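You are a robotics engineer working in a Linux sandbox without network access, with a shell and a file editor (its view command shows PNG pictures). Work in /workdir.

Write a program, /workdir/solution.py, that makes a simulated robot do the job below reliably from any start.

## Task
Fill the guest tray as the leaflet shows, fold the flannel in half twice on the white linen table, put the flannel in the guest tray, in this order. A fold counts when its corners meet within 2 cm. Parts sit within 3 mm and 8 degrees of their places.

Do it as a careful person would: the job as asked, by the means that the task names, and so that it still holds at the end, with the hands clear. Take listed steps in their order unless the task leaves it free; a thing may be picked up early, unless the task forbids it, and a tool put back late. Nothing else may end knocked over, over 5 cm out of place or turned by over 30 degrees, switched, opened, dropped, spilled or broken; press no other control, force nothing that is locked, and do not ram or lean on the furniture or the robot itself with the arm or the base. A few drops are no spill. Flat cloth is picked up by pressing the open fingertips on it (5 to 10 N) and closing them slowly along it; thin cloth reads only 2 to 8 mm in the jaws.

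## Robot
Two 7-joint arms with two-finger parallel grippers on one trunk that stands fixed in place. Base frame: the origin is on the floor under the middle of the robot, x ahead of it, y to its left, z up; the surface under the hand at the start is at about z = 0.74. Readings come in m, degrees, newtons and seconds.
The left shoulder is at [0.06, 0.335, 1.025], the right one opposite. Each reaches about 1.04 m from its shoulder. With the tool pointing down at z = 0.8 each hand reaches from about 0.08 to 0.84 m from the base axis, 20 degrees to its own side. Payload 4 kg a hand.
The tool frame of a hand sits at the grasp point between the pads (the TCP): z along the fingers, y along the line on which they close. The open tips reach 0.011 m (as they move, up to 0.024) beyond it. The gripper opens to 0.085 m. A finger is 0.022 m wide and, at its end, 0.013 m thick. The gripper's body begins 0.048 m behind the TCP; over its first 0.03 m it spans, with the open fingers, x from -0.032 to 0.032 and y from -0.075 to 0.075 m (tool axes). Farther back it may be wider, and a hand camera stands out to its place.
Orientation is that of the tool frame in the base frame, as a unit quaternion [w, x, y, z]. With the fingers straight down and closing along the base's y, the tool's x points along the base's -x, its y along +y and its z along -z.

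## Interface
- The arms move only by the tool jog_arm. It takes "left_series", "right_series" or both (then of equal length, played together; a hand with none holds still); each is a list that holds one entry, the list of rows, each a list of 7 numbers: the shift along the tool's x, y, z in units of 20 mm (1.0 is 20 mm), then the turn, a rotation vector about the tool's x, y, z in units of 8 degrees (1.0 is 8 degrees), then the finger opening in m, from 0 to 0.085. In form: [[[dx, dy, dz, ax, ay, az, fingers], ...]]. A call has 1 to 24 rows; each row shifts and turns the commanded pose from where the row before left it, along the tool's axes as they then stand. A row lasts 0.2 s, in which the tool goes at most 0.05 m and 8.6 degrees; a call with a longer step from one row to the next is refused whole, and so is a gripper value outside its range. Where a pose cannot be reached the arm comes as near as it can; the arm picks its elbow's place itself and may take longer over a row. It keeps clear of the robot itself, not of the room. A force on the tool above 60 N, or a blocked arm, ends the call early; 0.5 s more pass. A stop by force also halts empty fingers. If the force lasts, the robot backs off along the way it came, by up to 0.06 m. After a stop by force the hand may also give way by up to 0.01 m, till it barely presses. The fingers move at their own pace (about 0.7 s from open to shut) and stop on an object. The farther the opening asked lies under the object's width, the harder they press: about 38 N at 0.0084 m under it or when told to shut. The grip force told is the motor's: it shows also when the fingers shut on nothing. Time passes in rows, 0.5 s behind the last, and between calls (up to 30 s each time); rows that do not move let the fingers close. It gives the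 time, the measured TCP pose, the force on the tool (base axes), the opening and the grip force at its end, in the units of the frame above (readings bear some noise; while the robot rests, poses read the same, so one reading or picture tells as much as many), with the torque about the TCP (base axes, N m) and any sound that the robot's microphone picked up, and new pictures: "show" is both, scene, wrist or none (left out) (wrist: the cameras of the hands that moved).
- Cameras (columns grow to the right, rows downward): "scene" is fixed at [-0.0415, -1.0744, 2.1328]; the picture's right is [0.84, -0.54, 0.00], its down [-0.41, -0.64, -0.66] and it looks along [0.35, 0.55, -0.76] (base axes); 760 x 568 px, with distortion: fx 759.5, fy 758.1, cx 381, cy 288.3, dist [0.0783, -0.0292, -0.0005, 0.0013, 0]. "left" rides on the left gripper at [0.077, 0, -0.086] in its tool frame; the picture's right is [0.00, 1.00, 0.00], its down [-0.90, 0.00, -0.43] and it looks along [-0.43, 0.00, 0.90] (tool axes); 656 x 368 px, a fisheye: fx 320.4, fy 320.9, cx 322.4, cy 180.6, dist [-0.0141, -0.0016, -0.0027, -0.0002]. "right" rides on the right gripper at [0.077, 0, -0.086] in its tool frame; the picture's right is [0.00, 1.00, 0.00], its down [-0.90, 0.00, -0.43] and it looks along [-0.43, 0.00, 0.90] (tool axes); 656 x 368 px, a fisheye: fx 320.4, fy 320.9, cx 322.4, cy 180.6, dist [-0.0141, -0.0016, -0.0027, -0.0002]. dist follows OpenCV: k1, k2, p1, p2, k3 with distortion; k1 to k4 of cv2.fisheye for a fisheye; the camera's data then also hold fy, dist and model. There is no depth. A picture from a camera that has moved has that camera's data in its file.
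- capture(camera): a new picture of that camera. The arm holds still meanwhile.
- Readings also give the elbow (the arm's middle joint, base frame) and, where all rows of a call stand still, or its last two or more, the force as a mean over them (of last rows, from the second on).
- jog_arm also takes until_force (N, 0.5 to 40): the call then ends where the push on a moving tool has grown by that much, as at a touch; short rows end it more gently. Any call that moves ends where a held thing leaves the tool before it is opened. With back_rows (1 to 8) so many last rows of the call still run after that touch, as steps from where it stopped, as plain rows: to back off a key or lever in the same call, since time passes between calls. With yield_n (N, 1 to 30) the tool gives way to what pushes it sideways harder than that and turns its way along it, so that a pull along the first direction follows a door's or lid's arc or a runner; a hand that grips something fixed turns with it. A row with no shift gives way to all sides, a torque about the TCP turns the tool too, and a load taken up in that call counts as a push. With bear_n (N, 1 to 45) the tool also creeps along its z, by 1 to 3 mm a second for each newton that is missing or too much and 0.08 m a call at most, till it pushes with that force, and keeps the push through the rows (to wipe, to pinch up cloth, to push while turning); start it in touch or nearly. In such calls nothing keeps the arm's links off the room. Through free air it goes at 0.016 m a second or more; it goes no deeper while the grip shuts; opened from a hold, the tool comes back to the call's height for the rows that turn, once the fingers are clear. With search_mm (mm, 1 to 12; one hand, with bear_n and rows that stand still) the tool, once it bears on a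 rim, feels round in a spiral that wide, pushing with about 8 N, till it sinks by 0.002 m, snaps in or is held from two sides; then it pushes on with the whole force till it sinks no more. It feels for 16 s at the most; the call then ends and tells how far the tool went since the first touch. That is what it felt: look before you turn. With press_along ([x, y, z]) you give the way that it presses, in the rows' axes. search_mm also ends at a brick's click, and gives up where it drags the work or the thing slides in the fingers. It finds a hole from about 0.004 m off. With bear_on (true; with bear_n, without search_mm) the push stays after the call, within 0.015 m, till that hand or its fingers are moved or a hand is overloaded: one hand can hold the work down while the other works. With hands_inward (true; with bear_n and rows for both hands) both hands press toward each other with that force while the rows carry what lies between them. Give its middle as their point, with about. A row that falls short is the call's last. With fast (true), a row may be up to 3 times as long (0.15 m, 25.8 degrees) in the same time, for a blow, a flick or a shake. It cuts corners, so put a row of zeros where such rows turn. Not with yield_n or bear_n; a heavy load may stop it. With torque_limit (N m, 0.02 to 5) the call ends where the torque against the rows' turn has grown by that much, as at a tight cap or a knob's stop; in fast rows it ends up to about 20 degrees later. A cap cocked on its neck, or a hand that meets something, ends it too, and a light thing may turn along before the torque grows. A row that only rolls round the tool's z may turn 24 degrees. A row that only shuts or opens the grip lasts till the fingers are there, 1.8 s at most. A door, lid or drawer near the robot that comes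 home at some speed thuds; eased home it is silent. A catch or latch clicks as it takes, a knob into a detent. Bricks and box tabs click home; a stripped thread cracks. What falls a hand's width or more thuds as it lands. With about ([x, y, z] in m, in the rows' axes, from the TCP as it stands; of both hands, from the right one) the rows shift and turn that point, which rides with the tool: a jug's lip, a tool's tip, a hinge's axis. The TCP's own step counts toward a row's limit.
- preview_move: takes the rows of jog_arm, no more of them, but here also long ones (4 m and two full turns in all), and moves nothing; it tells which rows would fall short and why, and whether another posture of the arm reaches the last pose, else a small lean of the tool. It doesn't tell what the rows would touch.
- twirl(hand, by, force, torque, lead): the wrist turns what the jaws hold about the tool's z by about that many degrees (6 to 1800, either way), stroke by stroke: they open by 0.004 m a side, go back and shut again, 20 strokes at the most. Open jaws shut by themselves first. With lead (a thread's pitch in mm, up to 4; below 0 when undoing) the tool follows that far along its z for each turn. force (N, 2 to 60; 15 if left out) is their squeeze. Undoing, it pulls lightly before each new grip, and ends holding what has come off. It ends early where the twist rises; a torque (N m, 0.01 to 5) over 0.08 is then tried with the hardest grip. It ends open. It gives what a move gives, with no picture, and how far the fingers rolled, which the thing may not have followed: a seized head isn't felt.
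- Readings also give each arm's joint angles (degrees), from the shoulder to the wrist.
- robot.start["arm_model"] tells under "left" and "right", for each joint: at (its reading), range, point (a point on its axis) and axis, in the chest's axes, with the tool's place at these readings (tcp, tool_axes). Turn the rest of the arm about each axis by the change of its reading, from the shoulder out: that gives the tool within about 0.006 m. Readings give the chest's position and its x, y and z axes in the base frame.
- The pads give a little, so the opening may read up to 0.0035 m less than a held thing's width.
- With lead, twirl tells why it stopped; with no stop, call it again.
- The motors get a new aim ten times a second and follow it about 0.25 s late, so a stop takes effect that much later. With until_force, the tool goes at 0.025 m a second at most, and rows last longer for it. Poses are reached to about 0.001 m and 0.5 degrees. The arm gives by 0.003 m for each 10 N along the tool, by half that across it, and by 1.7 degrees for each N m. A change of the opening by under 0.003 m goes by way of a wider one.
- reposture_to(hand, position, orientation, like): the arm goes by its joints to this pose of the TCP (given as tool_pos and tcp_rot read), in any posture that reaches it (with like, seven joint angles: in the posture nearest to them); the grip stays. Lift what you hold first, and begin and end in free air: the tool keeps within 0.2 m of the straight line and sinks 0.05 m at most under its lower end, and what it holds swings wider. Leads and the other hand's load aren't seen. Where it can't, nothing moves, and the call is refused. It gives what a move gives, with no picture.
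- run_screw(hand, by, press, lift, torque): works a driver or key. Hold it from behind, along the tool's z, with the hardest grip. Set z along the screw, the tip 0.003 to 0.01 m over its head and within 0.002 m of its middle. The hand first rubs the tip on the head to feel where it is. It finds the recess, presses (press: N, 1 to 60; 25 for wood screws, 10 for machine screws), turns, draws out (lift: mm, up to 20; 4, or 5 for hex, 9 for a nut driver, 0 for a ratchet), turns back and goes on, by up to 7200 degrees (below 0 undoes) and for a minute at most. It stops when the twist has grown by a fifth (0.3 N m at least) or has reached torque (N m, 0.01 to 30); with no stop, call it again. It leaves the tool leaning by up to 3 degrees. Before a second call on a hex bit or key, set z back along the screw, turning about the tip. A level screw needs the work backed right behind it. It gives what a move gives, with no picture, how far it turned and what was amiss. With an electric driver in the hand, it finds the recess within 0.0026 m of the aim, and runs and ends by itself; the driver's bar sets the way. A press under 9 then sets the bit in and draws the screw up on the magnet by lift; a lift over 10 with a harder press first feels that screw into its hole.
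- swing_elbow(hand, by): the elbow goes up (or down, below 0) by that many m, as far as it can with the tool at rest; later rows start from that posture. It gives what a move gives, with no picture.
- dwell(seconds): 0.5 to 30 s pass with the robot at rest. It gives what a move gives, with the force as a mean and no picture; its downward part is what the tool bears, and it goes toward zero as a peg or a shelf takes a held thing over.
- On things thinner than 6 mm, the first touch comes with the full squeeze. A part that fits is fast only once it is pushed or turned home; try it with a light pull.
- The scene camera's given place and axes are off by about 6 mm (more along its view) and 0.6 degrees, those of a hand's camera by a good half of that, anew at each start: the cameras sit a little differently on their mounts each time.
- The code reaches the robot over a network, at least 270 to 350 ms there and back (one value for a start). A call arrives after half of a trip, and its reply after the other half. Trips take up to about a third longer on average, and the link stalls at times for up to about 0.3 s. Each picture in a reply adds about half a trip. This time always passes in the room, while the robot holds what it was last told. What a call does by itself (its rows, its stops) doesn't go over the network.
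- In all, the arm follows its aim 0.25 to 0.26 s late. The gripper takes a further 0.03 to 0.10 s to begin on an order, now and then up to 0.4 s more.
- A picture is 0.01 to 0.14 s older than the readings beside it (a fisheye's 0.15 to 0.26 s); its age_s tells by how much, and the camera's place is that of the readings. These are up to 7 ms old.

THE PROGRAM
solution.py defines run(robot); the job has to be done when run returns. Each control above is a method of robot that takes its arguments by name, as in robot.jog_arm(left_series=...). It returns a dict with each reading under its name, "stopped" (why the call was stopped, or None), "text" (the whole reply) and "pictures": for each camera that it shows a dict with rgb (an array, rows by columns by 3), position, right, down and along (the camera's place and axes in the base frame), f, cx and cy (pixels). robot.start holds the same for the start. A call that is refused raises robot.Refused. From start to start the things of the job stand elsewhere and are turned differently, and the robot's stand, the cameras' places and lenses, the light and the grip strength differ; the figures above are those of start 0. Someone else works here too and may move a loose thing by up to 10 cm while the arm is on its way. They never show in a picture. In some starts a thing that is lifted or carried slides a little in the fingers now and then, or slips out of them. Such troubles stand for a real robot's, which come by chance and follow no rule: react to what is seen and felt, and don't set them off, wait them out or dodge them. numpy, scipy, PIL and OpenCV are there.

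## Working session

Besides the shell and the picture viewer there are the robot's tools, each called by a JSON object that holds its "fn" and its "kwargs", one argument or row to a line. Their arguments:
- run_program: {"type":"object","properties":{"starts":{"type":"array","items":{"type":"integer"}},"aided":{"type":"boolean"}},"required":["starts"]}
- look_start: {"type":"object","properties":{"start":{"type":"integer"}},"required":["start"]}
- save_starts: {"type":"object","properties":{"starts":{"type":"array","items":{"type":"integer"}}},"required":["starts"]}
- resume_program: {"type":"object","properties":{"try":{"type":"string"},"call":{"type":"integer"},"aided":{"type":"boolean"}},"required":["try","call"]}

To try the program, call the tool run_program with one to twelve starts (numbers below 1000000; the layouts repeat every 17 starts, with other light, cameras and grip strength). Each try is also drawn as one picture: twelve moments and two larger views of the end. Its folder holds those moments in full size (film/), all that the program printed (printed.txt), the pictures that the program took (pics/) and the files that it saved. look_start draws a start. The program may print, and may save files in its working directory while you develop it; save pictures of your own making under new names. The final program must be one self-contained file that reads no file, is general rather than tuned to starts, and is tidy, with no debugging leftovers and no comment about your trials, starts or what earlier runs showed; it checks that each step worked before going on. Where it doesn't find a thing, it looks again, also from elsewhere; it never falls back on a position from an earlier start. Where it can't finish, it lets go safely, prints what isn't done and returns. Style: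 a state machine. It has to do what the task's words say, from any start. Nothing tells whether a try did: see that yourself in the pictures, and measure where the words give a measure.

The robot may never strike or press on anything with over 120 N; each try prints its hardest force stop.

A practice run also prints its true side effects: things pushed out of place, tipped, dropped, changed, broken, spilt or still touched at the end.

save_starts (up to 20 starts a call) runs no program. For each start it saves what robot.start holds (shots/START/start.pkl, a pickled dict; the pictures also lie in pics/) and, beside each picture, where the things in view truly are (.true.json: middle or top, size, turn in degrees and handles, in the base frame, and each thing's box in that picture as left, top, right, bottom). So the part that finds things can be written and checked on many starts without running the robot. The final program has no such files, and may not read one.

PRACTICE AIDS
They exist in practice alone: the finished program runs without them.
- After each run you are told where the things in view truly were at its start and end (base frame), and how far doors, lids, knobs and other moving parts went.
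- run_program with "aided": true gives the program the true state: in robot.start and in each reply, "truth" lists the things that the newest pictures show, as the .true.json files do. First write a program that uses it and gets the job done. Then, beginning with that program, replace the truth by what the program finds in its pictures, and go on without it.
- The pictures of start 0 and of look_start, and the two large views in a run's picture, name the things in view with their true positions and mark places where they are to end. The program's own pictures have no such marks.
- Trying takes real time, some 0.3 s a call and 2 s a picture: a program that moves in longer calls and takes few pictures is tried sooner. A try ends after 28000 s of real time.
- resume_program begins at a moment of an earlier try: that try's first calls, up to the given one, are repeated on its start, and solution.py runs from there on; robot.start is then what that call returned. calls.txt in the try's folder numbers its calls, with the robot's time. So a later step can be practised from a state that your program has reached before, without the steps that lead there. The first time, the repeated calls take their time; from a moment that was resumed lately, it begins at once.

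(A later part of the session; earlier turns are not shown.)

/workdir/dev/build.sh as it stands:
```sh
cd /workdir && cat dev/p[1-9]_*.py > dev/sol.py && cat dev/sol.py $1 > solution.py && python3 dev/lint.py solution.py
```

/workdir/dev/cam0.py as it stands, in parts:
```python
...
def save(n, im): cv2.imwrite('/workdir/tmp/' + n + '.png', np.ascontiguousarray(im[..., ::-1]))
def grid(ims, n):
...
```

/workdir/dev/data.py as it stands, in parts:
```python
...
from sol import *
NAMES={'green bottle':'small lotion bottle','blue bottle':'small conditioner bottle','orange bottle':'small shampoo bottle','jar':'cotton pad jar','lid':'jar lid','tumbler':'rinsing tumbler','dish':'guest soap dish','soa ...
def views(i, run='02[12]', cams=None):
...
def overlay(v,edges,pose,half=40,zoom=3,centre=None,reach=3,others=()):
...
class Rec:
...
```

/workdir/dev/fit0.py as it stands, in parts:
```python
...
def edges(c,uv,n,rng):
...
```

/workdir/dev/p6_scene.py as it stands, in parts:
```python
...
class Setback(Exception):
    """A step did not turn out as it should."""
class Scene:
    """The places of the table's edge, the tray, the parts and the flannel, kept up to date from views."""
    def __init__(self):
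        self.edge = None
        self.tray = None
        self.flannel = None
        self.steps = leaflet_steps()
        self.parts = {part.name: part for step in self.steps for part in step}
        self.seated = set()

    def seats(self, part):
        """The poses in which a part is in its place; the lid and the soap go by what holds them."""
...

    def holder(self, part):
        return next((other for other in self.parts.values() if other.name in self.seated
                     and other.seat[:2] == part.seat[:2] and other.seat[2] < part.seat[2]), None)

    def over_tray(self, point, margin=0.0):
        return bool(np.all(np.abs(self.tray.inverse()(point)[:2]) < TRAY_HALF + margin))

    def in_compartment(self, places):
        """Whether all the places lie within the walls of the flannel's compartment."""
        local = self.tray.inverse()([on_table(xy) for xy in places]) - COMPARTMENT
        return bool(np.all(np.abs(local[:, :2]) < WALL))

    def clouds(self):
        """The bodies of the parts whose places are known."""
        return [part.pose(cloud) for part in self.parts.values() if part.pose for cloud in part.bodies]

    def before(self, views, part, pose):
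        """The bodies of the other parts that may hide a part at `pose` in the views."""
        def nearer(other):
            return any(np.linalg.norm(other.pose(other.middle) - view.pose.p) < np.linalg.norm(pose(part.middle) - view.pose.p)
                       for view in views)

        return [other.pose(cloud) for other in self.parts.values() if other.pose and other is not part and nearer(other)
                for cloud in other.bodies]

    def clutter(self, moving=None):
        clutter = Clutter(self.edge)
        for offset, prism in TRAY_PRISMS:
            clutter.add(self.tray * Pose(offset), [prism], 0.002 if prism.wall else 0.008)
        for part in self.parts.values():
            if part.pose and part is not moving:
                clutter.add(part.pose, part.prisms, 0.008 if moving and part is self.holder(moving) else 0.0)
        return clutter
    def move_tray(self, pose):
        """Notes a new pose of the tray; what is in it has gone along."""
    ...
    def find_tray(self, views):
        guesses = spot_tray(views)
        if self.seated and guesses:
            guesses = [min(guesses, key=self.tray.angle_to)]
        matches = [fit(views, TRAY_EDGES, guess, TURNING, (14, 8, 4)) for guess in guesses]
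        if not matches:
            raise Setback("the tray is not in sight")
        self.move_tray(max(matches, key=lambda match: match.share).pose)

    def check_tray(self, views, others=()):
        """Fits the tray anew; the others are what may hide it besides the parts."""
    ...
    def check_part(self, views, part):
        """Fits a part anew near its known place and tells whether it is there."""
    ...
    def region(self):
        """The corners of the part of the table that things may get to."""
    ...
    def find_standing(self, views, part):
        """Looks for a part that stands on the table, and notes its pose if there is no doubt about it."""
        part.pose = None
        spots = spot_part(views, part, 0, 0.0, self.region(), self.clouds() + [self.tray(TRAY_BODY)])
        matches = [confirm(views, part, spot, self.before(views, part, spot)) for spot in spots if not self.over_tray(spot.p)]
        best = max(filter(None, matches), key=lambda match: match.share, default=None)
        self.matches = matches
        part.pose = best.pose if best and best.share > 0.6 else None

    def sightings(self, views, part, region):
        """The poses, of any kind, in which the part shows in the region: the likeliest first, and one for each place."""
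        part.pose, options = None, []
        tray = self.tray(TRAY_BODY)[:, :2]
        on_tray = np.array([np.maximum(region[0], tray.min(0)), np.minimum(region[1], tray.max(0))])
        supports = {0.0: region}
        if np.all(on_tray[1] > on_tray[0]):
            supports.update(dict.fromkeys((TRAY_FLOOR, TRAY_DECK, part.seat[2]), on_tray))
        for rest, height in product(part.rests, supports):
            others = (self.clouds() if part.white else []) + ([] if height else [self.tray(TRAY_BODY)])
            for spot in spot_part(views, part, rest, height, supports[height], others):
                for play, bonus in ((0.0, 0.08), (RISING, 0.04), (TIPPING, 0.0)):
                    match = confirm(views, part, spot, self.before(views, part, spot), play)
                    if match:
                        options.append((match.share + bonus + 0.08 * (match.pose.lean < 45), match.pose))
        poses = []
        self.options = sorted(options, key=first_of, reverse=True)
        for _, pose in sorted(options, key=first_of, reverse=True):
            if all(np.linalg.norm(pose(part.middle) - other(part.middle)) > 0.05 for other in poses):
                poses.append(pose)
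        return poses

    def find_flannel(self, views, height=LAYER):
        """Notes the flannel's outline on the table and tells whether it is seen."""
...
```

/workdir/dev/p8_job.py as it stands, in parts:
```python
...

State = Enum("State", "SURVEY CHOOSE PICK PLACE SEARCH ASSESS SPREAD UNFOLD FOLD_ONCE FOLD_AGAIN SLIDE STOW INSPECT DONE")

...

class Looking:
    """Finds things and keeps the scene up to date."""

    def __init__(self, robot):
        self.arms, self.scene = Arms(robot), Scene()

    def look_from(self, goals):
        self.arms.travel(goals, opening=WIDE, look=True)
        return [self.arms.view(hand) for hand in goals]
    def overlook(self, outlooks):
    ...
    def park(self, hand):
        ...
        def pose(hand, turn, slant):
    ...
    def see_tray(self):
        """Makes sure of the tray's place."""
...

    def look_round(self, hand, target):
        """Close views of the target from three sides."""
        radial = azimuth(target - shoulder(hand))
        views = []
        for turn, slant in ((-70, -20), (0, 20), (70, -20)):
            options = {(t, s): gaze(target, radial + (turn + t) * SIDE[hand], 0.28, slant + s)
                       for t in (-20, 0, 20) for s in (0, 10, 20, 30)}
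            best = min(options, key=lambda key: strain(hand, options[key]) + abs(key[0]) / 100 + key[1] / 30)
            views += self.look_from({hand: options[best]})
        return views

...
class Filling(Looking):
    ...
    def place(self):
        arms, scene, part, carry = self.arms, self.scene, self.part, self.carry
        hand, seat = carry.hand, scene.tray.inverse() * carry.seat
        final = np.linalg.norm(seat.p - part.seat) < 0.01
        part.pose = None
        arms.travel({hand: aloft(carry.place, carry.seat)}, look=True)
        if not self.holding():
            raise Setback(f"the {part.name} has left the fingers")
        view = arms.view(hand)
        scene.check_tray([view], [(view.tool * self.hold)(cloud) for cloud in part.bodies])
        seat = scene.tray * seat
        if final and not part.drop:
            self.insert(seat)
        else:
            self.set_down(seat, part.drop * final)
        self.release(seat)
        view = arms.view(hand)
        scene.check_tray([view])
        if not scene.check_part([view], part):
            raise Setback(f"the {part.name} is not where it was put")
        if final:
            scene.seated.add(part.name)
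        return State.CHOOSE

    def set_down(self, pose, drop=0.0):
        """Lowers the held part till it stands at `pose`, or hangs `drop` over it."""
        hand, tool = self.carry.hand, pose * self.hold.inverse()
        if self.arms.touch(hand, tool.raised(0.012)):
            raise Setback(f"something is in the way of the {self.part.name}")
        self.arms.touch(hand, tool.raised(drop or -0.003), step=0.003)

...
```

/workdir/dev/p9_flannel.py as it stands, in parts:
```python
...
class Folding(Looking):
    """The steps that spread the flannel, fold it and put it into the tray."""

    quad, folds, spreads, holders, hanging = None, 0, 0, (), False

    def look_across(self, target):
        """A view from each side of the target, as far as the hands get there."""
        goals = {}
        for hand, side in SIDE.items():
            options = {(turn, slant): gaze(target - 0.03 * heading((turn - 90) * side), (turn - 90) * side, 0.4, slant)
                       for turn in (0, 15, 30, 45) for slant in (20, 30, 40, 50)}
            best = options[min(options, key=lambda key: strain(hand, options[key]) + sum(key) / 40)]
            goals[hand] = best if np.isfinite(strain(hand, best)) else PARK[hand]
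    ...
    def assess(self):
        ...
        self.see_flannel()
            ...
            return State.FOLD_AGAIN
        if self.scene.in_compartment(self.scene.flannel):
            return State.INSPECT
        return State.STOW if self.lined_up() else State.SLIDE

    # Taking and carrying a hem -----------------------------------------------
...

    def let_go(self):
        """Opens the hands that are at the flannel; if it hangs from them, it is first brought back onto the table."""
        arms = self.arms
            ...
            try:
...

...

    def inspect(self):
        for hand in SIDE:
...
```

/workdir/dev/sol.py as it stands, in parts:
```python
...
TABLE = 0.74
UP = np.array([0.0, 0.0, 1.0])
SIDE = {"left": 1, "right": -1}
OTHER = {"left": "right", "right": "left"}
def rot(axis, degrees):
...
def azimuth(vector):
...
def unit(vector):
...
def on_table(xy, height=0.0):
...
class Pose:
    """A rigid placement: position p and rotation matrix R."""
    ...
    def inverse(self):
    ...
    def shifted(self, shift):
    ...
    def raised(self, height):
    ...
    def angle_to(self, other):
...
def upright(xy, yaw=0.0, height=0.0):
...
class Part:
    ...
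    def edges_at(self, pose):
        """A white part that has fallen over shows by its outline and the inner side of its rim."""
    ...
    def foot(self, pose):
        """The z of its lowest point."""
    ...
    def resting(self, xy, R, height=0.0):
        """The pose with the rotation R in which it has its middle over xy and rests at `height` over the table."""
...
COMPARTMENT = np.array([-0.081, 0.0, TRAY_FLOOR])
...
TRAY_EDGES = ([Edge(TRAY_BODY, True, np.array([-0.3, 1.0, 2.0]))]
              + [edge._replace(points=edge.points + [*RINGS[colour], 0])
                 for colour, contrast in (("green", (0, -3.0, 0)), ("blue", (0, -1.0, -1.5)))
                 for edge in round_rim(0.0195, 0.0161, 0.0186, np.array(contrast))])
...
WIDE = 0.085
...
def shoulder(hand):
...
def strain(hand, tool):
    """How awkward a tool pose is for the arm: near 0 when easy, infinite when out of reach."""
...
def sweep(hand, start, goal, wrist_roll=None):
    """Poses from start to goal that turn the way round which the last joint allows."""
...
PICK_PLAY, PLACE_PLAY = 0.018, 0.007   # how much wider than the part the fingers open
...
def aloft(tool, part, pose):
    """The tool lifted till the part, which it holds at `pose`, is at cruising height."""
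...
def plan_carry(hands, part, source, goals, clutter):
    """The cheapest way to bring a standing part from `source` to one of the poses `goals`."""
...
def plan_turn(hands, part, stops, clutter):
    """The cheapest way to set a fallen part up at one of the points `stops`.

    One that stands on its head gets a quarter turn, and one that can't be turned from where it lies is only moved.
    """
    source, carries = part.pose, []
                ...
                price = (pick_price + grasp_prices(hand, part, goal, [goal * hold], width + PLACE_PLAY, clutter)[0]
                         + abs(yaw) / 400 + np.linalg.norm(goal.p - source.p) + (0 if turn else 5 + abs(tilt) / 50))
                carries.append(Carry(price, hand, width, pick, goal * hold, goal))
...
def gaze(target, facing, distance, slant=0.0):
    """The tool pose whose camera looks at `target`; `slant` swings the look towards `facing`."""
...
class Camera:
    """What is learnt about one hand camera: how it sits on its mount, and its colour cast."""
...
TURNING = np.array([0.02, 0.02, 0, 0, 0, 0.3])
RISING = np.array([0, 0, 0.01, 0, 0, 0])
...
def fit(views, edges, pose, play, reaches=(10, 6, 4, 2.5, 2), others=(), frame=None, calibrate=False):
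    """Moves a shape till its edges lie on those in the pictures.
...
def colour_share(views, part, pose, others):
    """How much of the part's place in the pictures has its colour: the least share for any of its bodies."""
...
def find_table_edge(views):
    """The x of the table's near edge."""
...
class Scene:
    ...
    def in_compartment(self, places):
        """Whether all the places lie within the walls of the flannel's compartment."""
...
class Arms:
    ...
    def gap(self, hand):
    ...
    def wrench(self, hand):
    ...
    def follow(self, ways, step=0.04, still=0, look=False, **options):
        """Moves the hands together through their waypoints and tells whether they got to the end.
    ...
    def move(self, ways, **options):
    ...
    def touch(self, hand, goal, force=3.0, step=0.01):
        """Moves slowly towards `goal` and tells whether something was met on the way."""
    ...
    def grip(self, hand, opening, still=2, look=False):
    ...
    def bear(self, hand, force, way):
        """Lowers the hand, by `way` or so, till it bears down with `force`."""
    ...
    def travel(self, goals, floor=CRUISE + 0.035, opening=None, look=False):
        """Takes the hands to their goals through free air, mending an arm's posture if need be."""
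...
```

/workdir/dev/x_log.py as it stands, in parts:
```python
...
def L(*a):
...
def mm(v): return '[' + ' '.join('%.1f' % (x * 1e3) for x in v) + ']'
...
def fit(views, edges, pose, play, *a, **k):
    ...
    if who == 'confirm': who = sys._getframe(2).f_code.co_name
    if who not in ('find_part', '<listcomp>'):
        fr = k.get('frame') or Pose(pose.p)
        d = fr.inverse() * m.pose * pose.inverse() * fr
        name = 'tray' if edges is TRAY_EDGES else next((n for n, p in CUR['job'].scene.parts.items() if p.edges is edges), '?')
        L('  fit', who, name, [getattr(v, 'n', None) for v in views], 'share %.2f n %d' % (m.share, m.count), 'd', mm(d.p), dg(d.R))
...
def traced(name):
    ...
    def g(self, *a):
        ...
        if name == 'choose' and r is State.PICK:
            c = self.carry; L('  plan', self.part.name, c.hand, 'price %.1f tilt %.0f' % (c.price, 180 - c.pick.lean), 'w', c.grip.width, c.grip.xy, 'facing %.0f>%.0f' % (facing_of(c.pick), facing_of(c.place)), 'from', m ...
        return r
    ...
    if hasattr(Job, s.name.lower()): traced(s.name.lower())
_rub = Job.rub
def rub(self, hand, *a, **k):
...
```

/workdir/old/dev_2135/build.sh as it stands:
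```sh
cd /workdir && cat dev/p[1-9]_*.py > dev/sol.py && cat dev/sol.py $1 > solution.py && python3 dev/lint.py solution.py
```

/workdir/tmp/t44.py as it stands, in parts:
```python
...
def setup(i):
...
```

```bash
cd /workdir; python3 - <<'EOF'
def sub(path, old, new):
    s = open(path).read()
    assert s.count(old) == 1, (path, old[:60], s.count(old))
    open(path, 'w').write(s.replace(old, new))
p6 = 'dev/p6_scene.py'
sub(p6, '''        self.seated = set()
''', '')
sub(p6, '''    def holder(self, part):
        return next((other for other in self.parts.values() if other.name in self.seated
                     and other.seat[:2] == part.seat[:2] and other.seat[2] < part.seat[2]), None)
''', '''    def holder(self, part):
        return next((other for other in self.parts.values()
                     if other.seat[:2] == part.seat[:2] and other.seat[2] < part.seat[2] and self.seated(other)), None)

    def seated(self, part):
        """Whether the part is known to be in its place; all but the soap are guided there by their seats."""
        def fits(seat):
            miss = part.pose(part.middle) - seat(part.middle)
            return (np.linalg.norm(miss[:2]) < (0.0025 if part.drop else 0.005) and abs(miss[2]) < 0.004
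                    and (part.pose.angle_to(seat) if part.oblong else part.pose.lean) < 7)

        return part.pose is not None and any(map(fits, self.seats(part)))

    def waiting(self):
        """The parts that are not in their places."""
        return [part for part in self.parts.values() if not self.seated(part)]

    def covered(self, part):
        """Whether another part lies on this one."""
        offsets = [other.pose(other.middle) - part.pose(part.middle) for other in self.parts.values() if other.pose]
        return any(np.linalg.norm(offset[:2]) < 0.025 and offset[2] > 0.005 for offset in offsets)

    def stops(self, part):
        """Free points at which a part can be set down for a while: in the compartment, and the nearest on the table."""
        taken = [other.pose(other.middle)[:2] for other in self.parts.values() if other.pose and other is not part]
        taken += [] if self.flannel is None else list(self.flannel)
        spots = [on_table((self.edge + x, y)) for x, y in product((0.1, 0.18, 0.26), np.arange(-0.56, 0.0, 0.07))]
        spots = sorted((spot for spot in spots if not self.over_tray(spot, 0.06)),
                       key=lambda spot: np.linalg.norm(spot - part.pose.p))
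        return [spot for spot in [self.tray(COMPARTMENT)] + spots
                if all(np.linalg.norm(spot[:2] - xy) > 0.085 for xy in taken)][:5]
''')
sub(p6, "if self.seated and guesses:", "if self.tray and guesses:")
sub(p6, '''        self.matches = matches
''', '')
sub(p6, '''        self.options = sorted(options, key=first_of, reverse=True)
''', '')
s = open('dev/p8_job.py').read()
a = s.index('State = Enum'); b = s.index('class Looking')
s = s[:a] + '''State = Enum("State", "SURVEY SEARCH CHOOSE PICK PLACE INSPECT ASSESS SPREAD UNFOLD FOLD_ONCE FOLD_AGAIN SLIDE STOW "
                      "PUT_BACK LET_GO FINISH DONE")

# Where both hands look first (place, facing, slant), and where the right one looks for parts.
OVERVIEW = [{"right": ((0.62, -0.16), 90, 0), "left": ((0.62, 0.26), -90, 0)},
            {"right": ((0.62, -0.42), 90, -5), "left": ((0.56, 0.15), 0, 0)}]
LOOKOUTS = [((0.62, -0.16), 90, 0), ((0.62, -0.42), 90, -5), ((0.78, -0.35), 0, 15),
            ((0.5, -0.52), -80, 0), ((0.52, -0.42), 0, 0), ((0.58, -0.12), 10, 0)]
RIM_ROUNDING = 0.0035         # a part that rests on the rim of its seat has sunk by less than this
SQUEEZE = 0.009               # the fingers are told to close this much more than a part is wide
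SLIP = 0.035                  # a part may have slid down in the fingers by this much


''' + s[b:]
a = s.index('    def look_round')
s = s[:a] + '''    def look_round(self, target, hand=None):
        """Close views of the target from three sides, as far as the hand gets there."""
        hand = hand or ("left" if target[1] > 0.1 else "right")
        radial, views = azimuth(target - shoulder(hand)), []
        self.park(OTHER[hand])
        for turn, slant in ((-70, -20), (0, 20), (70, -20)):
            options = {(t, s): gaze(target, radial + (turn + t) * SIDE[hand], 0.28, slant + s)
                       for t in range(-40, 41, 20) for s in range(-20, 51, 10)}
            best = options[min(options, key=lambda key: strain(hand, options[key]) + abs(key[0]) / 100 + abs(key[1]) / 30)]
            if np.isfinite(strain(hand, best)):
                views += self.look_from({hand: best})
        return views

    def look_over(self, hand):
        """Views all over the hand's side of the table."""
        self.park(OTHER[hand])
        return [view for (x, y), facing, slant in LOOKOUTS
                for view in self.overlook({hand: ((x, -SIDE[hand] * y), -SIDE[hand] * facing, slant)})]

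    def survey(self):
        """Finds the table's edge, the tray and the flannel, and calibrates the cameras on the tray."""
        scene = self.scene = Scene()
        views = [view for outlooks in OVERVIEW for view in self.overlook(outlooks)]
        scene.find_tray(views)
        for hand in SIDE:
            views += self.look_round(scene.tray((0.02, 0.0, 0.02)), hand)
        views += self.overlook({"right": LOOKOUTS[4]})
        scene.edge = find_table_edge(views)
        for camera in self.arms.cameras.values():
            camera.mount = np.zeros(6)
            match = fit([view for view in views if view.camera is camera], TRAY_EDGES, scene.tray,
                        TURNING + RISING / 20, (20, 14, 8, 5, 3, 2, 2), calibrate=True)
            if match.share < 0.7 or scene.edge is None:
                raise Setback("the pictures of the tray do not agree")
        scene.move_tray(match.pose)
        scene.find_flannel(views[:4])
        return State.SEARCH

    def search(self):
        """Finds all the parts that are not in their places."""
        scene = self.scene
        self.see_tray()
        views, waiting = self.look_over("right"), scene.waiting()
        for part in waiting:
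            if not (part.pose and scene.check_part(views, part)):
                scene.find_standing(views, part)
        for part in waiting:
            if not (part.pose or self.track_down(views, part) or self.track_down(self.look_over("left"), part)):
                raise Setback(f"the {part.name} is not in sight")
        return State.CHOOSE if len(waiting) == len(scene.parts) else State.INSPECT

    def track_down(self, views, part):
        """Takes a close look wherever the part seems to be in the views, and tells whether it was found."""
        for guess in self.scene.sightings(views, part, self.scene.region())[:3]:
            place = guess(part.middle)
            poses = self.scene.sightings(self.look_round(place), part, place[:2] + [[-0.07], [0.07]])
            if poses:
                part.pose = poses[0]
                return True
        return False


class Filling(Looking):
    """The steps that bring the parts to their seats."""

    part = carry = hold = source = None

    def plan(self, part):
        """The next carry for a part: to its seat or, if it has fallen or is hard to get there, to a stop."""
        scene, source, clutter = self.scene, part.pose, self.scene.clutter(part)
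        hands = SIDE if scene.over_tray(source.p) or source.p[1] > scene.tray.p[1] else ["right"]
        if source.lean > 35:
            return plan_turn(hands, part, scene.stops(part), clutter)
        direct = plan_carry(hands, part, source, scene.seats(part), clutter) if source.lean < 5 else None
        if direct and direct.price < 3:
            return direct
        for stop in scene.stops(part):
            goals = [Pose(stop, rot("z", scene.tray.yaw + yaw)) for yaw in ((90, -90) if part.oblong else (0,))]
            first = plan_carry(hands, part, source, goals, clutter)
            second = first and plan_carry(SIDE, part, first.goal, scene.seats(part), clutter)
            if second and (direct is None or max(first.price, second.price) + 1 < direct.price):
                return first
        return direct

    def choose(self):
        """Takes up the leaflet's first step that is not done; of the bottles, the one that goes farthest comes first."""
        scene, waiting = self.scene, [part.name for part in self.scene.waiting()]
        step = next(filter(None, ([part for part in step if part.name in waiting] for step in scene.steps)), None)
        if not step:
            return State.INSPECT
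        self.part = max(step, key=lambda part: (scene.over_tray(part.pose.p),
                                                np.linalg.norm(scene.tray(part.seat) - shoulder("right"))))
        self.carry = self.plan(self.part)
        if self.carry is None:
            raise Setback(f"there is no way to take the {self.part.name}")
        return State.PICK

    def pick(self):
        """Looks at the part once more, takes it and lifts it."""
        arms, part, carry = self.arms, self.part, self.carry
        hand, planned = carry.hand, part.pose
        self.park(OTHER[hand])
        if not self.scene.check_part(self.look_from({hand: aloft(carry.pick, part, planned)}), part):
            part.pose = None
            raise Setback(f"the {part.name} is not where it was")
        if np.linalg.norm(part.pose.p - planned.p) > 0.006 or part.pose.angle_to(planned) > 5:
            return State.CHOOSE
        self.hold, self.source = carry.pick.inverse() * planned, part.pose
        tool, part.pose = self.tool_for(self.source), None
        arms.move({hand: [(aloft(tool, part, self.source), carry.width + PICK_PLAY)]})
        if arms.touch(hand, tool):
            raise Setback(f"the fingers met something on the way to the {part.name}")
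        arms.move({hand: [tool]})
        arms.grip(hand, max(0.0, carry.width - SQUEEZE))
        if not self.holding():
            raise Setback(f"the fingers did not close on the {part.name}")
        arms.move({hand: [aloft(tool, part, self.source)]})
        return State.PLACE

    def tool_for(self, pose):
        """The tool's pose that gives the held part this pose."""
        return pose * self.hold.inverse()

    def holding(self):
        return max(0.001, self.carry.width - 0.007) < self.arms.gap(self.carry.hand) < self.carry.width + 0.004

    def place(self):
        """Carries the part to its goal, puts it there and looks whether it stays."""
        arms, scene, part, carry = self.arms, self.scene, self.part, self.carry
        hand, goal = carry.hand, scene.tray.inverse() * carry.goal
        final = np.linalg.norm(goal.p - part.seat) < 0.01
        arms.travel({hand: aloft(carry.place, part, carry.goal)}, look=True)
        if not self.holding():
            raise Setback(f"the {part.name} has left the fingers")
        view = arms.view(hand)
        scene.check_tray([view], [(view.tool * self.hold)(cloud) for cloud in part.bodies])
        goal = scene.tray * goal
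        as_expected = self.insert(goal) if final and not part.drop else self.set_down(goal, part.drop * final)
        self.release(goal)
        view = arms.view(hand)
        part.pose = goal
        scene.check_tray([view])
        if as_expected and scene.check_part([view], part) and (scene.seated(part) or not final):
            return State.CHOOSE
        part.pose = None
        return State.SEARCH

    def lower(self, tool):
        """Lowers the held part towards the tool pose and tells whether it met something just short of that."""
        if self.arms.touch(self.carry.hand, tool.raised(SLIP)):
            raise Setback(f"something is in the way of the {self.part.name}")
        return self.arms.touch(self.carry.hand, tool, step=0.005)

    def set_down(self, pose, drop=0.0):
        """Lowers the held part till it stands at `pose`, or hangs `drop` over it; tells whether it got that far."""
        tool = self.tool_for(pose)
        early = self.lower(tool.raised(0.01))
        if not early:
            self.arms.touch(self.carry.hand, tool.raised(drop or -0.003), step=0.003)
        return not early

    def insert(self, seat):
        """Sets the held part into its seat and tells whether it was felt to sink in.

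        Where it lands on the rim, the torque tells which way to shift.
        """
        arms, hand, depth, tool = self.arms, self.carry.hand, self.part.depth, self.tool_for(seat)
        self.lower(tool.raised(depth + 0.008))
        rim, shift = tool.p[2] + depth, np.zeros(3)
        for _ in range(3):
            tool = tool.shifted(shift)
            hover = tool.raised(max(rim, arms.tool(hand).p[2] - 0.002) + 0.008 - tool.p[2])
            arms.move({hand: [hover.shifted(-shift), hover]}, still=1)
            idle = arms.wrench(hand)
            arms.bear(hand, 7, depth + 0.014)
            now = arms.tool(hand)
            if now.p[2] < rim - RIM_ROUNDING:
                return True
            force, torque = arms.wrench(hand) - idle
            torque -= np.cross((now * self.hold).p - now.p, force)
            rim, shift = max(rim, now.p[2]), 0.0015 * unit(np.cross(torque, UP))
        return False

    def release(self, pose):
        """Lets go of the part, which stands at `pose`, and looks down at it."""
        arms, hand = self.arms, self.carry.hand
        tool = arms.tool(hand)
        arms.move({hand: [tool.raised(0.002), (tool.raised(0.002), self.carry.width + PLACE_PLAY)]}, still=2)
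        arms.move({hand: [tool.raised(0.04), aloft(tool, self.part, pose)]}, step=0.02)
        arms.grip(hand, WIDE, look=True)

    def put_back(self):
        """Returns the part, if it is still held, to where it was taken from."""
        if self.holding():
            self.arms.travel({self.carry.hand: aloft(self.tool_for(self.source), self.part, self.source)})
            self.set_down(self.source)
            self.release(self.source)
        return State.LET_GO
'''
open('dev/p8_job.py', 'w').write(s)
EOF
```

```text
(no output)
```

```bash
cd /workdir; python3 - <<'EOF'
def sub(path, old, new):
    s = open(path).read()
    assert s.count(old) == 1, (path, old[:60], s.count(old))
    open(path, 'w').write(s.replace(old, new))
p8='dev/p8_job.py'
sub(p8, '''            options = {(t, s): gaze(target, radial + (turn + t) * SIDE[hand], 0.28, slant + s)
                       for t in range(-40, 41, 20) for s in range(-20, 51, 10)}
            best = options[min(options, key=lambda key: strain(hand, options[key]) + abs(key[0]) / 100 + abs(key[1]) / 30)]
''', '''            options = {gaze(target, radial + (turn + t) * SIDE[hand], 0.28, s): abs(t) / 100 + abs(s - slant) / 30
                       for t in range(-40, 41, 20) for s in range(-20, 41, 10)}
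            best = min(options, key=lambda tool: strain(hand, tool) + options[tool])
''')
sub(p8, '''        scene = self.scene = Scene()
''', '''        scene = self.scene = Scene()
        self.arms.cameras = {hand: Camera() for hand in SIDE}
''')
sub(p8, '''            camera.mount = np.zeros(6)
''', '')
sub(p8, '''        as_expected = self.insert(goal) if final and not part.drop else self.set_down(goal, part.drop * final)
''', '''        if final and not part.drop:
            trusted = self.insert(goal)
        else:
            trusted = True
            self.set_down(goal, part.drop * final)
''')
sub(p8, "if as_expected and", "if trusted and")
sub(p8, '''hangs `drop` over it; tells whether it got that far."""
        tool = self.tool_for(pose)
        early = self.lower(tool.raised(0.01))
        if not early:
            self.arms.touch(self.carry.hand, tool.raised(drop or -0.003), step=0.003)
        return not early
''', '''hangs `drop` over it."""
        tool = self.tool_for(pose)
        if not self.lower(tool.raised(0.01)):
            self.arms.touch(self.carry.hand, tool.raised(drop or -0.003), step=0.003)
''')
sub(p8, '''        self.lower(tool.raised(depth + 0.008))
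        rim, shift = tool.p[2] + depth, np.zeros(3)
        for _ in range(3):
            tool = tool.shifted(shift)
            hover = tool.raised(max(rim, arms.tool(hand).p[2] - 0.002) + 0.008 - tool.p[2])
            arms.move({hand: [hover.shifted(-shift), hover]}, still=1)
            idle = arms.wrench(hand)
            arms.bear(hand, 7, depth + 0.014)
''', '''        rim, shift = tool.p[2] + depth, np.zeros(3)
        if self.lower(tool.raised(depth + 0.008)):
            rim = arms.tool(hand).p[2]
        for _ in range(3):
            tool = tool.raised(rim + 0.007 - tool.p[2])
            arms.move({hand: [tool, tool.shifted(shift)]}, still=1)
            tool, idle = tool.shifted(shift), arms.wrench(hand)
            arms.bear(hand, 7, depth + 0.007)
''')
p9='dev/p9_flannel.py'
s=open(p9).read()
a=s.index('    def inspect(self):')
s=s[:a].rstrip()+'''


# The states from which a stage of the job is taken up anew after a setback, and how often states may come round.
RESUMES = {State.SURVEY: State.SURVEY, State.SEARCH: State.SEARCH, State.INSPECT: State.SEARCH, State.ASSESS: State.ASSESS}
LIMITS = {State.SURVEY: 3, State.SEARCH: 14, State.CHOOSE: 40, State.ASSESS: 32, State.LET_GO: 24}


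class Job(Filling, Folding):
    """The state machine: each state is a method that gives the next state or raises a Setback."""

    resume = State.SURVEY

    def __init__(self, robot):
        super().__init__(robot)
        self.visits, self.setbacks = Counter(), Counter()

    def run(self, state=State.SURVEY):
        while state is not State.DONE:
            self.visits[state] += 1
            self.resume = RESUMES.get(state, self.resume)
            if self.visits[state] > LIMITS.get(state, np.inf):
                state = State.FINISH
            try:
                state = getattr(self, state.name.lower())()
            except Setback as setback:
                print(f"{state.name}: {setback}")
                self.setbacks[state] += 1
                state = {State.PLACE: State.PUT_BACK, State.FINISH: State.DONE}.get(state, State.LET_GO)

    def inspect(self):
        """Looks whether the parts that were put into the tray are still in their places."""
        scene = self.scene
        views = self.look_round(scene.tray((0.09, 0.0, 0.03)))
        scene.check_tray(views)
        for part in scene.parts.values():
            if scene.seated(part) and not scene.covered(part) and not scene.check_part(views, part):
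                part.pose = None
        if scene.waiting():
            return State.CHOOSE if all(part.pose for part in scene.waiting()) else State.SEARCH
        return State.FINISH if self.stowed else State.ASSESS

    def let_go(self):
        self.free_hands()
        return self.resume

    def finish(self):
        """Tells what is not done and takes the hands clear."""
        undone = [f"the {part.name} is not in its place" for part in self.scene.waiting()]
        undone += ["the flannel is not folded twice"] * (self.folds < 2) + ["the flannel is not in the tray"] * (not self.stowed)
        print("Not done: " + "; ".join(undone) if undone else "The job is done.")
        for hand in SIDE:
            self.park(hand)
        return State.DONE


def run(robot):
    Job(robot).run()
'''
open(p9,'w').write(s)
sub(p9,'''    def let_go(self):
        """Opens the hands that are at the flannel; if it hangs''','''    def free_hands(self):
        """Opens the hands and lifts them; if the flannel hangs''')
sub(p9,'''    quad, folds, spreads, holders, hanging = None, 0, 0, (), False
''','''    quad, folds, spreads, holders, hanging, stowed = None, 0, 0, (), False, False
''')
sub(p9,'''        if self.scene.in_compartment(self.scene.flannel):
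            return State.INSPECT
''','''        if self.scene.in_compartment(self.scene.flannel):
            self.stowed = True
            return State.INSPECT
''')
x='dev/x_log.py'
sub(x,"if who not in ('find_part', '<listcomp>'):","if who not in ('sightings', 'find_standing', '<listcomp>'):")
sub(x,"""next((n for n, p in CUR['job'].scene.parts.items() if p.edges is edges), '?')""","""next((n for n, p in CUR['job'].scene.parts.items() if p.edges[1:] and p.edges[1] is edges[-1] or p.edges is edges), '?')""")
sub(x,"""'w', c.grip.width, c.grip.xy, 'facing""","""'>%.0f' % (180 - c.place.lean), 'w %.3f lean %.0f>%.0f' % (c.width, self.part.pose.lean, c.goal.lean), 'facing""")
sub(x,"mm(c.seat.p))","mm(c.goal.p))")
sub(x,"_rub = Job.rub","""_sightings = Scene.sightings
def sightings(self, views, part, region):
    t0 = time.process_time(); r = _sightings(self, views, part, region)
    L('  sightings', part.name, [v.n for v in views], '%.0fs' % (time.process_time() - t0), *['%s lean %.0f' % (mm(p(part.middle)), p.lean) for p in r[:3]]); return r
Scene.sightings = sightings
_rub = Job.rub""")
EOF
sh dev/build.sh; ls dev; cat dev/mock.py | head -60
```

```text
brief.sh
build.sh
cam0.py
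cloth_show.py
corner_show.py
crop.py
data.py
end_show.py
exp_show.py
fit0.py
lib0.py
lint.py
mock.py
p1_geometry.py
p2_plan.py
p3_view.py
p4_fit.py
p5_cloth.py
p6_scene.py
p7_motion.py
p8_job.py
p9_flannel.py
seq_show.py
show.py
sol.py
stage_show.py
t_plan.py
x_cloth.py
x_drop.py
x_log.py
x_resume.py
x_survey.py
x_try.py
import sys; sys.path.insert(0,'/workdir/dev')
import numpy as np, copy, runpy, json
from cam0 import start
from sol import *
class Mock:
    class Refused(Exception): pass
    def __init__(s,i):
        s.start=start(i); s.r=copy.deepcopy(s.start)
        s.start['truth']=json.load(open(f'/workdir/shots/{i}/pics/000_scene.true.json'))['things']
    def jog_arm(s,**k):
        r=s.r=copy.deepcopy(s.r); r['stopped']=None
        for h in SIDE:
            if h+'_series' in k:
                w,x,y,z=r[h+'_tcp_rot']; P=Pose(r[h+'_tool_pos'],Rotation.from_quat([x,y,z,w]).as_matrix())
                rows=k[h+'_series'][0]; assert 1<=len(rows)<=24
                for row in rows:
                    assert np.linalg.norm(row[:3])<=2.5 and np.linalg.norm(row[3:6])<=1.075 and 0<=row[6]<=.085,row
                    P=P*nudge(np.r_[np.array(row[:3])*.02,np.radians(np.array(row[3:6])*8)])
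                x,y,z,w=Rotation.from_matrix(P.R).as_quat(); r[h+'_tcp_rot']=[w,x,y,z]; r[h+'_tool_pos']=P.p; r[h+'_joint angles']=posture(h,P)[0]; r[h+'_finger_gap']=row[6]
        r['t']+=.2*len(rows)+.9
        return r
if __name__=='__main__':
    import os; os.chdir('/workdir/tmp'); runpy.run_path('/workdir/solution.py')['run'](Mock(int(sys.argv[1])))
```

```bash
cd /workdir; cat > tmp/t49.py <<'EOF'
import sys; sys.path.insert(0,'dev'); sys.path.insert(0,'tmp')
from t44 import *
def one(i):
    R,S,vs,part,t=setup(i); place=np.array(t['centre'])
    poses=S.sightings(vs,part,place[:2]+[[-.07],[.07]])
    if not poses: return '%2d %s none'%(i,part.name),None
    part.pose=poses[0]; F=Filling.__new__(Filling); F.scene=S; t0=time.process_time(); txt='%2d %-6s %s%s'%(i,part.name[:6],(part.pose(part.middle)*100).round().astype(int),'T' if S.over_tray(part.pose.p) else ' ')
    P0=(part.pose.p,part.pose.R)
    for k in range(4):
        if S.seated(part): break
        c=F.plan(part)
        if c is None: txt+=' lean %.0f NO WAY'%part.pose.lean; break
        txt+=' |%s %.1f l%.0f t%.0f>%.0f'%(c.hand[0],c.price,part.pose.lean,*(np.degrees(np.arcsin(T.R[2,0])) for T in (c.pick,c.place)))
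        part.pose=c.goal if not 5<c.goal.lean<60 else part.resting(c.goal.p,np.eye(3),part.foot(c.goal)-TABLE)
    return txt+' %.0fs'%(time.process_time()-t0),P0
if __name__=='__main__':
    out=Pool(2).map(one,range(len(cases)))
    pickle.dump([o[1] for o in out],open('tmp/poses49.pkl','wb'))
    for o in out: print(o[0])
EOF
python3 tmp/t49.py
```

```text
 0 green  [ 43 -64  75]  |r 0.6 l90 t55>-35 |r 0.6 l0 t25>25 3s
 1 blue b [ 77 -20  75]  |r 5.7 l90 t10>10 |r 5.0 l90 t0>-0 |r 5.0 l90 t0>-0 |r 5.0 l90 t0>-0 3s
 2 jar    [ 76 -13  76]  |r 1.0 l0 t25>25 0s
 3 lid    [ 74 -22  75]  |r 0.5 l0 t15>15 0s
 4 dish   [64  1 76]T 0s
 5 green  [72  7 77]T |l 2.2 l90 t60>-30 |l 0.3 l0 t15>15 3s
 6 blue b [71 13 79]T |l 0.1 l0 t0>0 1s
 7 lid    [ 55 -24  75]  |r 0.6 l0 t25>25 0s
 8 tumble [68  0 78]  |r 1.1 l63 t5>68 |r 0.3 l0 t15>15 2s
 9 dish   [53 -7 75]  |r 1.9 l0 t15>15 0s
10 soap   [ 54 -21  75]  |r 1.7 l0 t25>25 0s
11 green  [ 74 -29  75]  |r 0.6 l90 t-40>50 |r 0.0 l0 t-0>0 2s
12 jar    [44  7 78]T |l 0.1 l24 t20>0 |r 0.8 l0 t15>15 4s
13 lid    [ 55 -16  75]  |r 0.0 l0 t0>0 0s
14 tumble [52  6 79]T 0s
15 soap   [ 52 -28  75]  |r 0.2 l0 t0>0 0s
16 orange [76  2 78]T 0s
17 green  [ 72 -40  75]  |r 1.5 l90 t50>-40 |r 0.3 l0 t15>15 1s
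18 blue b [70 -6 79]T |r 0.3 l0 t15>15 1s
19 jar    [ 54 -12  76]  |r 1.3 l0 t15>15 1s
20 lid    [ 59 -13  75]  |r 1.7 l0 t0>0 1s
21 tumble [ 55 -26  77]  |r 5.0 l89 t0>0 |r 0.6 l89 t50>-39 |r 0.0 l0 t0>0 3s
22 dish   [ 64 -25  75]  |r 0.7 l0 t15>15 1s
23 soap   [ 53 -19  76]  |r 1.5 l90 t-40>50 |l 0.2 l0 t0>0 3s
24 blue b [59 -3 77]T |r 0.4 l93 t-35>58 |r 0.0 l0 t0>0 5s
25 green  [ 56 -42  75]  |r 6.2 l86 t15>15 |r 5.0 l86 t0>0 |r 5.0 l86 t0>0 |r 5.0 l86 t0>0 4s
26 orange [ 66 -64  75]  |r 5.2 l90 t0>-0 |r 0.5 l90 t-25>65 |r 0.2 l0 t0>0 4s
27 dish   [ 51 -22  75]  |r 0.2 l0 t0>0 0s
28 soap   [ 59 -43  75]  |r 0.2 l0 t0>0 0s
29 green  [51  1 77]T |l 1.0 l83 t-25>58 |r 0.1 l0 t-0>0 4s
30 orange [52 -8 75]  lean 90 NO WAY 0s
31 tumble [ 67 -26  77]  |r 1.2 l89 t-20>69 |r 0.3 l0 t15>15 3s
32 dish   [ 56 -11  75]  |r 1.0 l0 t0>0 0s
33 soap   [ 54 -11  78]  |r 0.1 l0 t0>0 0s
34 blue b [81 -8 75]  |r 7.9 l90 t45>45 |l 0.4 l90 t-25>65 |r 0.6 l0 t25>25 6s
35 jar    [63 -8 76]  |r 0.9 l0 t15>15 1s
36 lid    [71 -6 76]  |r 5.3 l131 t5>5 |r 0.4 l131 t50>-40 |r 0.3 l0 t15>15 2s
37 tumble [60 -3 78]  |r 0.2 l0 t0>0 1s
38 dish   [ 53 -28  75]  |r 0.5 l0 t15>15 0s
39 green  [75 -8 78]T 0s
40 blue b [70 -4 77]T lean 80 NO WAY 0s
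41 orange [ 65 -11  77]  |r 0.6 l0 t25>25 1s
42 green  [70  7 77]T |l 0.3 l90 t65>-25 |l 0.3 l0 t15>15 3s
43 lid    [ 73 -23  75]  |r 0.3 l0 t0>0 0s
44 dish   [ 51 -11  75]  |r 1.4 l180 t-20>70 |r 1.4 l90 t-40>50 |l 0.2 l0 t0>0 4s
45 orange [ 54 -23  76]  |r 2.4 l73 t35>-38 |r 1.0 l0 t25>25 1s
46 green  [74  1 77]T lean 110 NO WAY 0s
47 blue b [69  9 78]T 0s
48 lid    [ 77 -24  75]  |r 0.4 l0 t15>15 0s
49 tumble [ 67 -21  77]  |r 0.6 l89 t-35>54 |r 0.1 l0 t0>0 4s
50 soap   [51  6 76]T |l 0.3 l0 t0>0 0s
51 green  [ 77 -12  75]  |r 8.6 l90 t-40>-40 |r 0.3 l90 t-30>60 |r 1.0 l0 t45>45 6s
52 blue b [80 14 78]T 0s
```

```bash
cd /workdir; cat > tmp/t50.py <<'EOF'
import sys; sys.path.insert(0,'dev')
from data import *
S=Scene(); S.edge=.376; S.tray=upright((.62,0.05),0)
for name in ('green bottle','tumbler'):
  part=S.parts[name]
  for xy in ((.48,-.21),(.556,-.42),(.636,-.28),(.75,-.3),S.tray(COMPARTMENT)[:2]):
    txt=''
    for az in range(0,360,30):
        part.pose=part.resting(xy,rot('z',az+90)@rot('x',90),.006*S.over_tray(on_table(xy)))
        c=plan_turn(['right'],part,S.stops(part)[1:3],S.clutter(part))
        txt+=' %4.1f/%3.0f'%(c.price,np.degrees(np.arcsin(c.pick.R[2,0]))) if c else '     none'
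    print(name[:5],np.round(xy,2),txt); part.pose=None
EOF
python3 tmp/t50.py
```

```text
green [ 0.48 -0.21]   2.6/-40  5.0/  0  1.1/-30  5.1/  0  5.1/  0  1.4/-20  5.0/  0  5.0/  0  1.0/ 55  2.2/-40  0.9/-35  1.1/-40
green [ 0.56 -0.42]   0.5/-25  0.4/-20  0.4/-35  0.6/-40  1.0/-25  1.0/ 50  5.0/  0  0.4/ 65  0.7/-40  0.5/-35  0.6/-20  2.2/-30
green [ 0.64 -0.28]   0.9/-20  0.2/-20  0.3/-20  0.3/-40  0.3/-30  0.4/ 65  0.3/ 50  0.2/ 60  0.5/-20  0.3/-40  0.2/-20  0.2/-20
green [ 0.75 -0.3 ]   5.2/  5  5.2/  5  5.3/  5  1.7/-20  0.5/-30  0.5/ 65  0.4/ 50  0.3/ 65  0.5/-40  0.9/-20  5.3/  5  5.2/  5
green [0.54 0.05]   3.0/-20  5.2/  0  5.2/  0  1.4/-20  0.7/-20  0.6/-35  0.9/ 60  0.5/ 50  0.4/ 50  0.8/-40  0.6/-20  0.7/-20
tumbl [ 0.48 -0.21]   2.7/-40  5.0/  0  1.1/-30  5.1/  0  5.1/  0  1.3/-20  5.0/  0  5.0/  0  0.9/ 55  2.2/-40  0.9/-35  1.1/-40
tumbl [ 0.56 -0.42]   0.6/-25  0.4/-20  0.4/-35  0.6/-40  1.1/-25  0.9/ 50  5.0/  0  0.4/ 70  0.7/-40  0.5/-35  0.6/-20  2.3/-30
tumbl [ 0.64 -0.28]   1.0/-20  0.3/-20  0.3/-20  0.3/-40  0.3/-30  0.3/ 70  0.3/ 50  0.2/ 60  0.5/-35  0.3/-40  0.2/-20  0.2/-20
tumbl [ 0.75 -0.3 ]   5.2/  5  5.2/  5  5.3/  5  2.0/-20  0.5/-30  0.4/ 70  0.3/ 70  0.3/ 70  0.5/-40  1.0/-20  5.3/  5  5.2/  5
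tumbl [0.54 0.05]   3.2/-20  5.2/  0  5.2/  0  1.5/-20  0.4/-40  0.6/-40  0.9/ 55  0.5/ 50  0.4/ 55  0.8/-40  0.6/-20  0.7/-20
```

```bash
cd /workdir; python3 - <<'EOF'
def sub(path, old, new):
    s = open(path).read()
    assert s.count(old) == 1, (path, old[:60], s.count(old))
    open(path, 'w').write(s.replace(old, new))
p2='dev/p2_plan.py'
sub(p2,"(0 if turn else 5 + abs(tilt) / 50))","(0 if turn else 8 + 3 * goal.R[1, 2]))")
sub(p2,"""    One that stands on its head gets a quarter turn, and one that can't be turned from where it lies is only moved.
""","""    One that stands on its head gets a quarter turn.  One that can't be turned from where it lies is
    only moved, and laid down with its top to the right.
""")
EOF
sh dev/build.sh; cat > tmp/t51.py <<'EOF'
import sys; sys.path.insert(0,'dev')
from data import *
import sol
from multiprocessing import Pool
# false sightings in close views of the empty tray
def one(s):
    R=Rec('052',s); S=R.scene(11); tags=[v['tag'] for v in R.v[:12]]
    vs=[R.view(n) for n in (8,9,10)]; txt='%d '%s; ims=[]
    for name in ('orange bottle','green bottle','blue bottle','jar','lid','tumbler','dish','soap'):
        part=S.parts[name]; keep=part.pose; place=S.tray(part.seat)
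        log=[]
        _c=sol.confirm
        def c(views,part,pose,others=(),play=0.0):
            m=_c(views,part,pose,others,play)
            if m: log.append((m.share,colour_share(views,part,m.pose,others),m.pose,m.count))
            return m
        sol.confirm=c
        S.sightings(vs,part,place[:2]+[[-.07],[.07]]); sol.confirm=_c; part.pose=keep
        log=[l for l in log if keep is None or np.linalg.norm(l[2](part.middle)-keep(part.middle))>.03]
        if log:
            b=max(log,key=lambda l:l[0]); txt+='| %s %.2f c%.2f l%.0f z%.0f '%(name[:5],b[0],b[1],b[2].lean,(part.foot(b[2])-TABLE)*1e3)
            im=overlay(vs[1],part.edges_at(b[2]),b[2],64,1.25); cv2.putText(im,'%d %s'%(s,name[:5]),(2,12),0,.45,(255,0,255),1); ims.append(im)
    return txt,ims
if __name__=='__main__':
    out=Pool(2).map(one,[18,19,20,22,23,25,26,28,30,32,33,38])
    for o in out: print(o[0])
    ims=[i for o in out for i in o[1]]
    if ims: save('a',grid(ims,9))
EOF
python3 tmp/t51.py
```

```text
18 | orang 0.42 c0.50 l106 z1 
19 
20 
22 | orang 0.44 c0.39 l105 z1 
23 | orang 0.41 c0.47 l13 z8 
25 
26 
28 | orang 0.53 c0.19 l18 z5 
30 
32 
33 
38 
```

```bash
cd /workdir
cat > tmp/t52.py <<'EOF'
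import sys; sys.path.insert(0,'dev'); sys.path.insert(0,'tmp')
from t44 import *
def one(i):
    R,S,vs,part,t=setup(i); place=np.array(t['centre']); log=[]
    _c=sol.confirm
    def c(views,part,pose,others=(),play=0.0):
        m=_c(views,part,pose,others,play)
        if m: log.append(m)
        return m
    sol.confirm=c
    poses=S.sightings(vs,part,place[:2]+[[-.07],[.07]]); sol.confirm=_c
    return part.name[:5],next((round(m.share,2) for m in log if poses and m.pose is poses[0]),None)
if __name__=='__main__':
    out=Pool(2).map(one,range(len(cases)))
    print(sorted([(o[1],i,o[0]) for i,o in enumerate(out)])[:14])
EOF
python3 tmp/t52.py; grep -n "def sightings" -A22 dev/p6_scene.py
```

```text
[(0.61, 52, 'blue '), (0.62, 1, 'blue '), (0.62, 11, 'green'), (0.65, 17, 'green'), (0.65, 25, 'green'), (0.65, 36, 'lid'), (0.65, 44, 'dish'), (0.65, 51, 'green'), (0.67, 47, 'blue '), (0.68, 10, 'soap'), (0.69, 26, 'orang'), (0.7, 8, 'tumbl'), (0.7, 13, 'lid'), (0.7, 40, 'blue ')]
133:    def sightings(self, views, part, region):
134-        """The poses, of any kind, in which the part shows in the region: the likeliest first, and one for each place."""
135-        part.pose, options = None, []
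136-        tray = self.tray(TRAY_BODY)[:, :2]
137-        on_tray = np.array([np.maximum(region[0], tray.min(0)), np.minimum(region[1], tray.max(0))])
138-        supports = {0.0: region}
139-        if np.all(on_tray[1] > on_tray[0]):
140-            supports.update(dict.fromkeys((TRAY_FLOOR, TRAY_DECK, part.seat[2]), on_tray))
141-        for rest, height in product(part.rests, supports):
142-            others = (self.clouds() if part.white else []) + ([] if height else [self.tray(TRAY_BODY)])
143-            for spot in spot_part(views, part, rest, height, supports[height], others):
144-                for play, bonus in ((0.0, 0.08), (RISING, 0.04), (TIPPING, 0.0)):
145-                    match = confirm(views, part, spot, self.before(views, part, spot), play)
146-                    if match:
147-                        options.append((match.share + bonus + 0.08 * (match.pose.lean < 45), match.pose))
148-        poses = []
149-        for _, pose in sorted(options, key=first_of, reverse=True):
150-            if all(np.linalg.norm(pose(part.middle) - other(part.middle)) > 0.05 for other in poses):
151-                poses.append(pose)
152-        return poses
153-
154-    def find_flannel(self, views, height=LAYER):
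155-        """Notes the flannel's outline on the table and tells whether it is seen."""
```

```bash
cd /workdir; python3 - <<'EOF'
def sub(path, old, new):
    s = open(path).read()
    assert s.count(old) == 1, (path, old[:60], s.count(old))
    open(path, 'w').write(s.replace(old, new))
sub('dev/p6_scene.py',"""                    if match:
                        options.append""","""                    if match and match.share > 0.55:
                        options.append""")
EOF
cat > dev/x_drop.py <<'EOF'
NAMES={'green bottle':'small lotion bottle','blue bottle':'small conditioner bottle','orange bottle':'small shampoo bottle','jar':'cotton pad jar','lid':'jar lid','tumbler':'rinsing tumbler','dish':'guest soap dish','soap':'guest soap'}
def dev_run(job):
    arms = job.arms
    rng = np.random.default_rng(int(abs(arms.reply['left_tool_pos'][0] * 1e5 + arms.reply['right_tool_pos'][1] * 1e6)) + int(time.time()))
    names = list(job.scene.parts); w = np.array([2, 2, 2, 1, 1, 2.5, 1, 1.]); order = list(rng.choice(names, 5, replace=False, p=w / w.sum()))
    drops, slides = set(order[:3]), set(order[3:]); off = [rng.random() < .35]
    L('INJECT drops', drops, 'slides', slides, 'soap off', off)
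    place, pick, set_down, tool_for = job.place, job.pick, job.set_down, job.tool_for
    def my_pick():
        part = job.part; d = 0
        if part.name in slides and part.pose.lean < 1:
            d = rng.uniform(.3, 1) * {'jar': .018, 'lid': .007, 'dish': .006, 'soap': .006}.get(part.name, .027)
        job.tool_for = lambda pose: tool_for(pose).raised(d)
        try: r = pick()
        finally: job.tool_for = tool_for
        if d and r is State.PLACE: slides.discard(part.name); L('INJECT slide', part.name, '%.1f' % (d * 1e3))
        return r
    def my_place():
        part, carry = job.part, job.carry; hand = carry.hand
        if part.name not in drops: return place()
        drops.discard(part.name)
        a, b = arms.tool(hand), aloft(carry.place, part, carry.goal); u = rng.random()
        share = 0.0 if u < .55 else rng.uniform(.2, 1)
        way = sweep(hand, a, b); g = way[min(len(way) - 1, int(share * len(way)))]
        g = Pose(a.p + share * (b.p - a.p), a.R if share == 0 else g.R)
        tip = rng.uniform(-40, 25) * (rng.random() < .75) * (2 if part.name in ('lid', 'dish', 'soap') else 1)
        g = Pose(g.p, g.R @ rot('y', tip)); g = g if np.isfinite(strain(hand, g)) else Pose(g.p, g.R @ rot('y', -tip))
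        arms.follow({hand: [g]}); arms.grip(hand, min(WIDE, carry.width + .025), still=4)
        L('INJECT drop', part.name, 'share %.2f tip %.0f' % (share, tip))
        raise Setback('dropped')
    def my_set_down(pose, drop=0.0):
        if drop and off[0]:
            off[0] = False; pose = pose * Pose((.005, .001, 0)); L('INJECT soap off')
        set_down(pose, drop)
    job.place, job.pick, job.set_down, job.assess = my_place, my_pick, my_set_down, lambda: State.FINISH
    job.run()
EOF
sh dev/build.sh "dev/x_log.py dev/x_drop.py"
```

```text
(no output)
```

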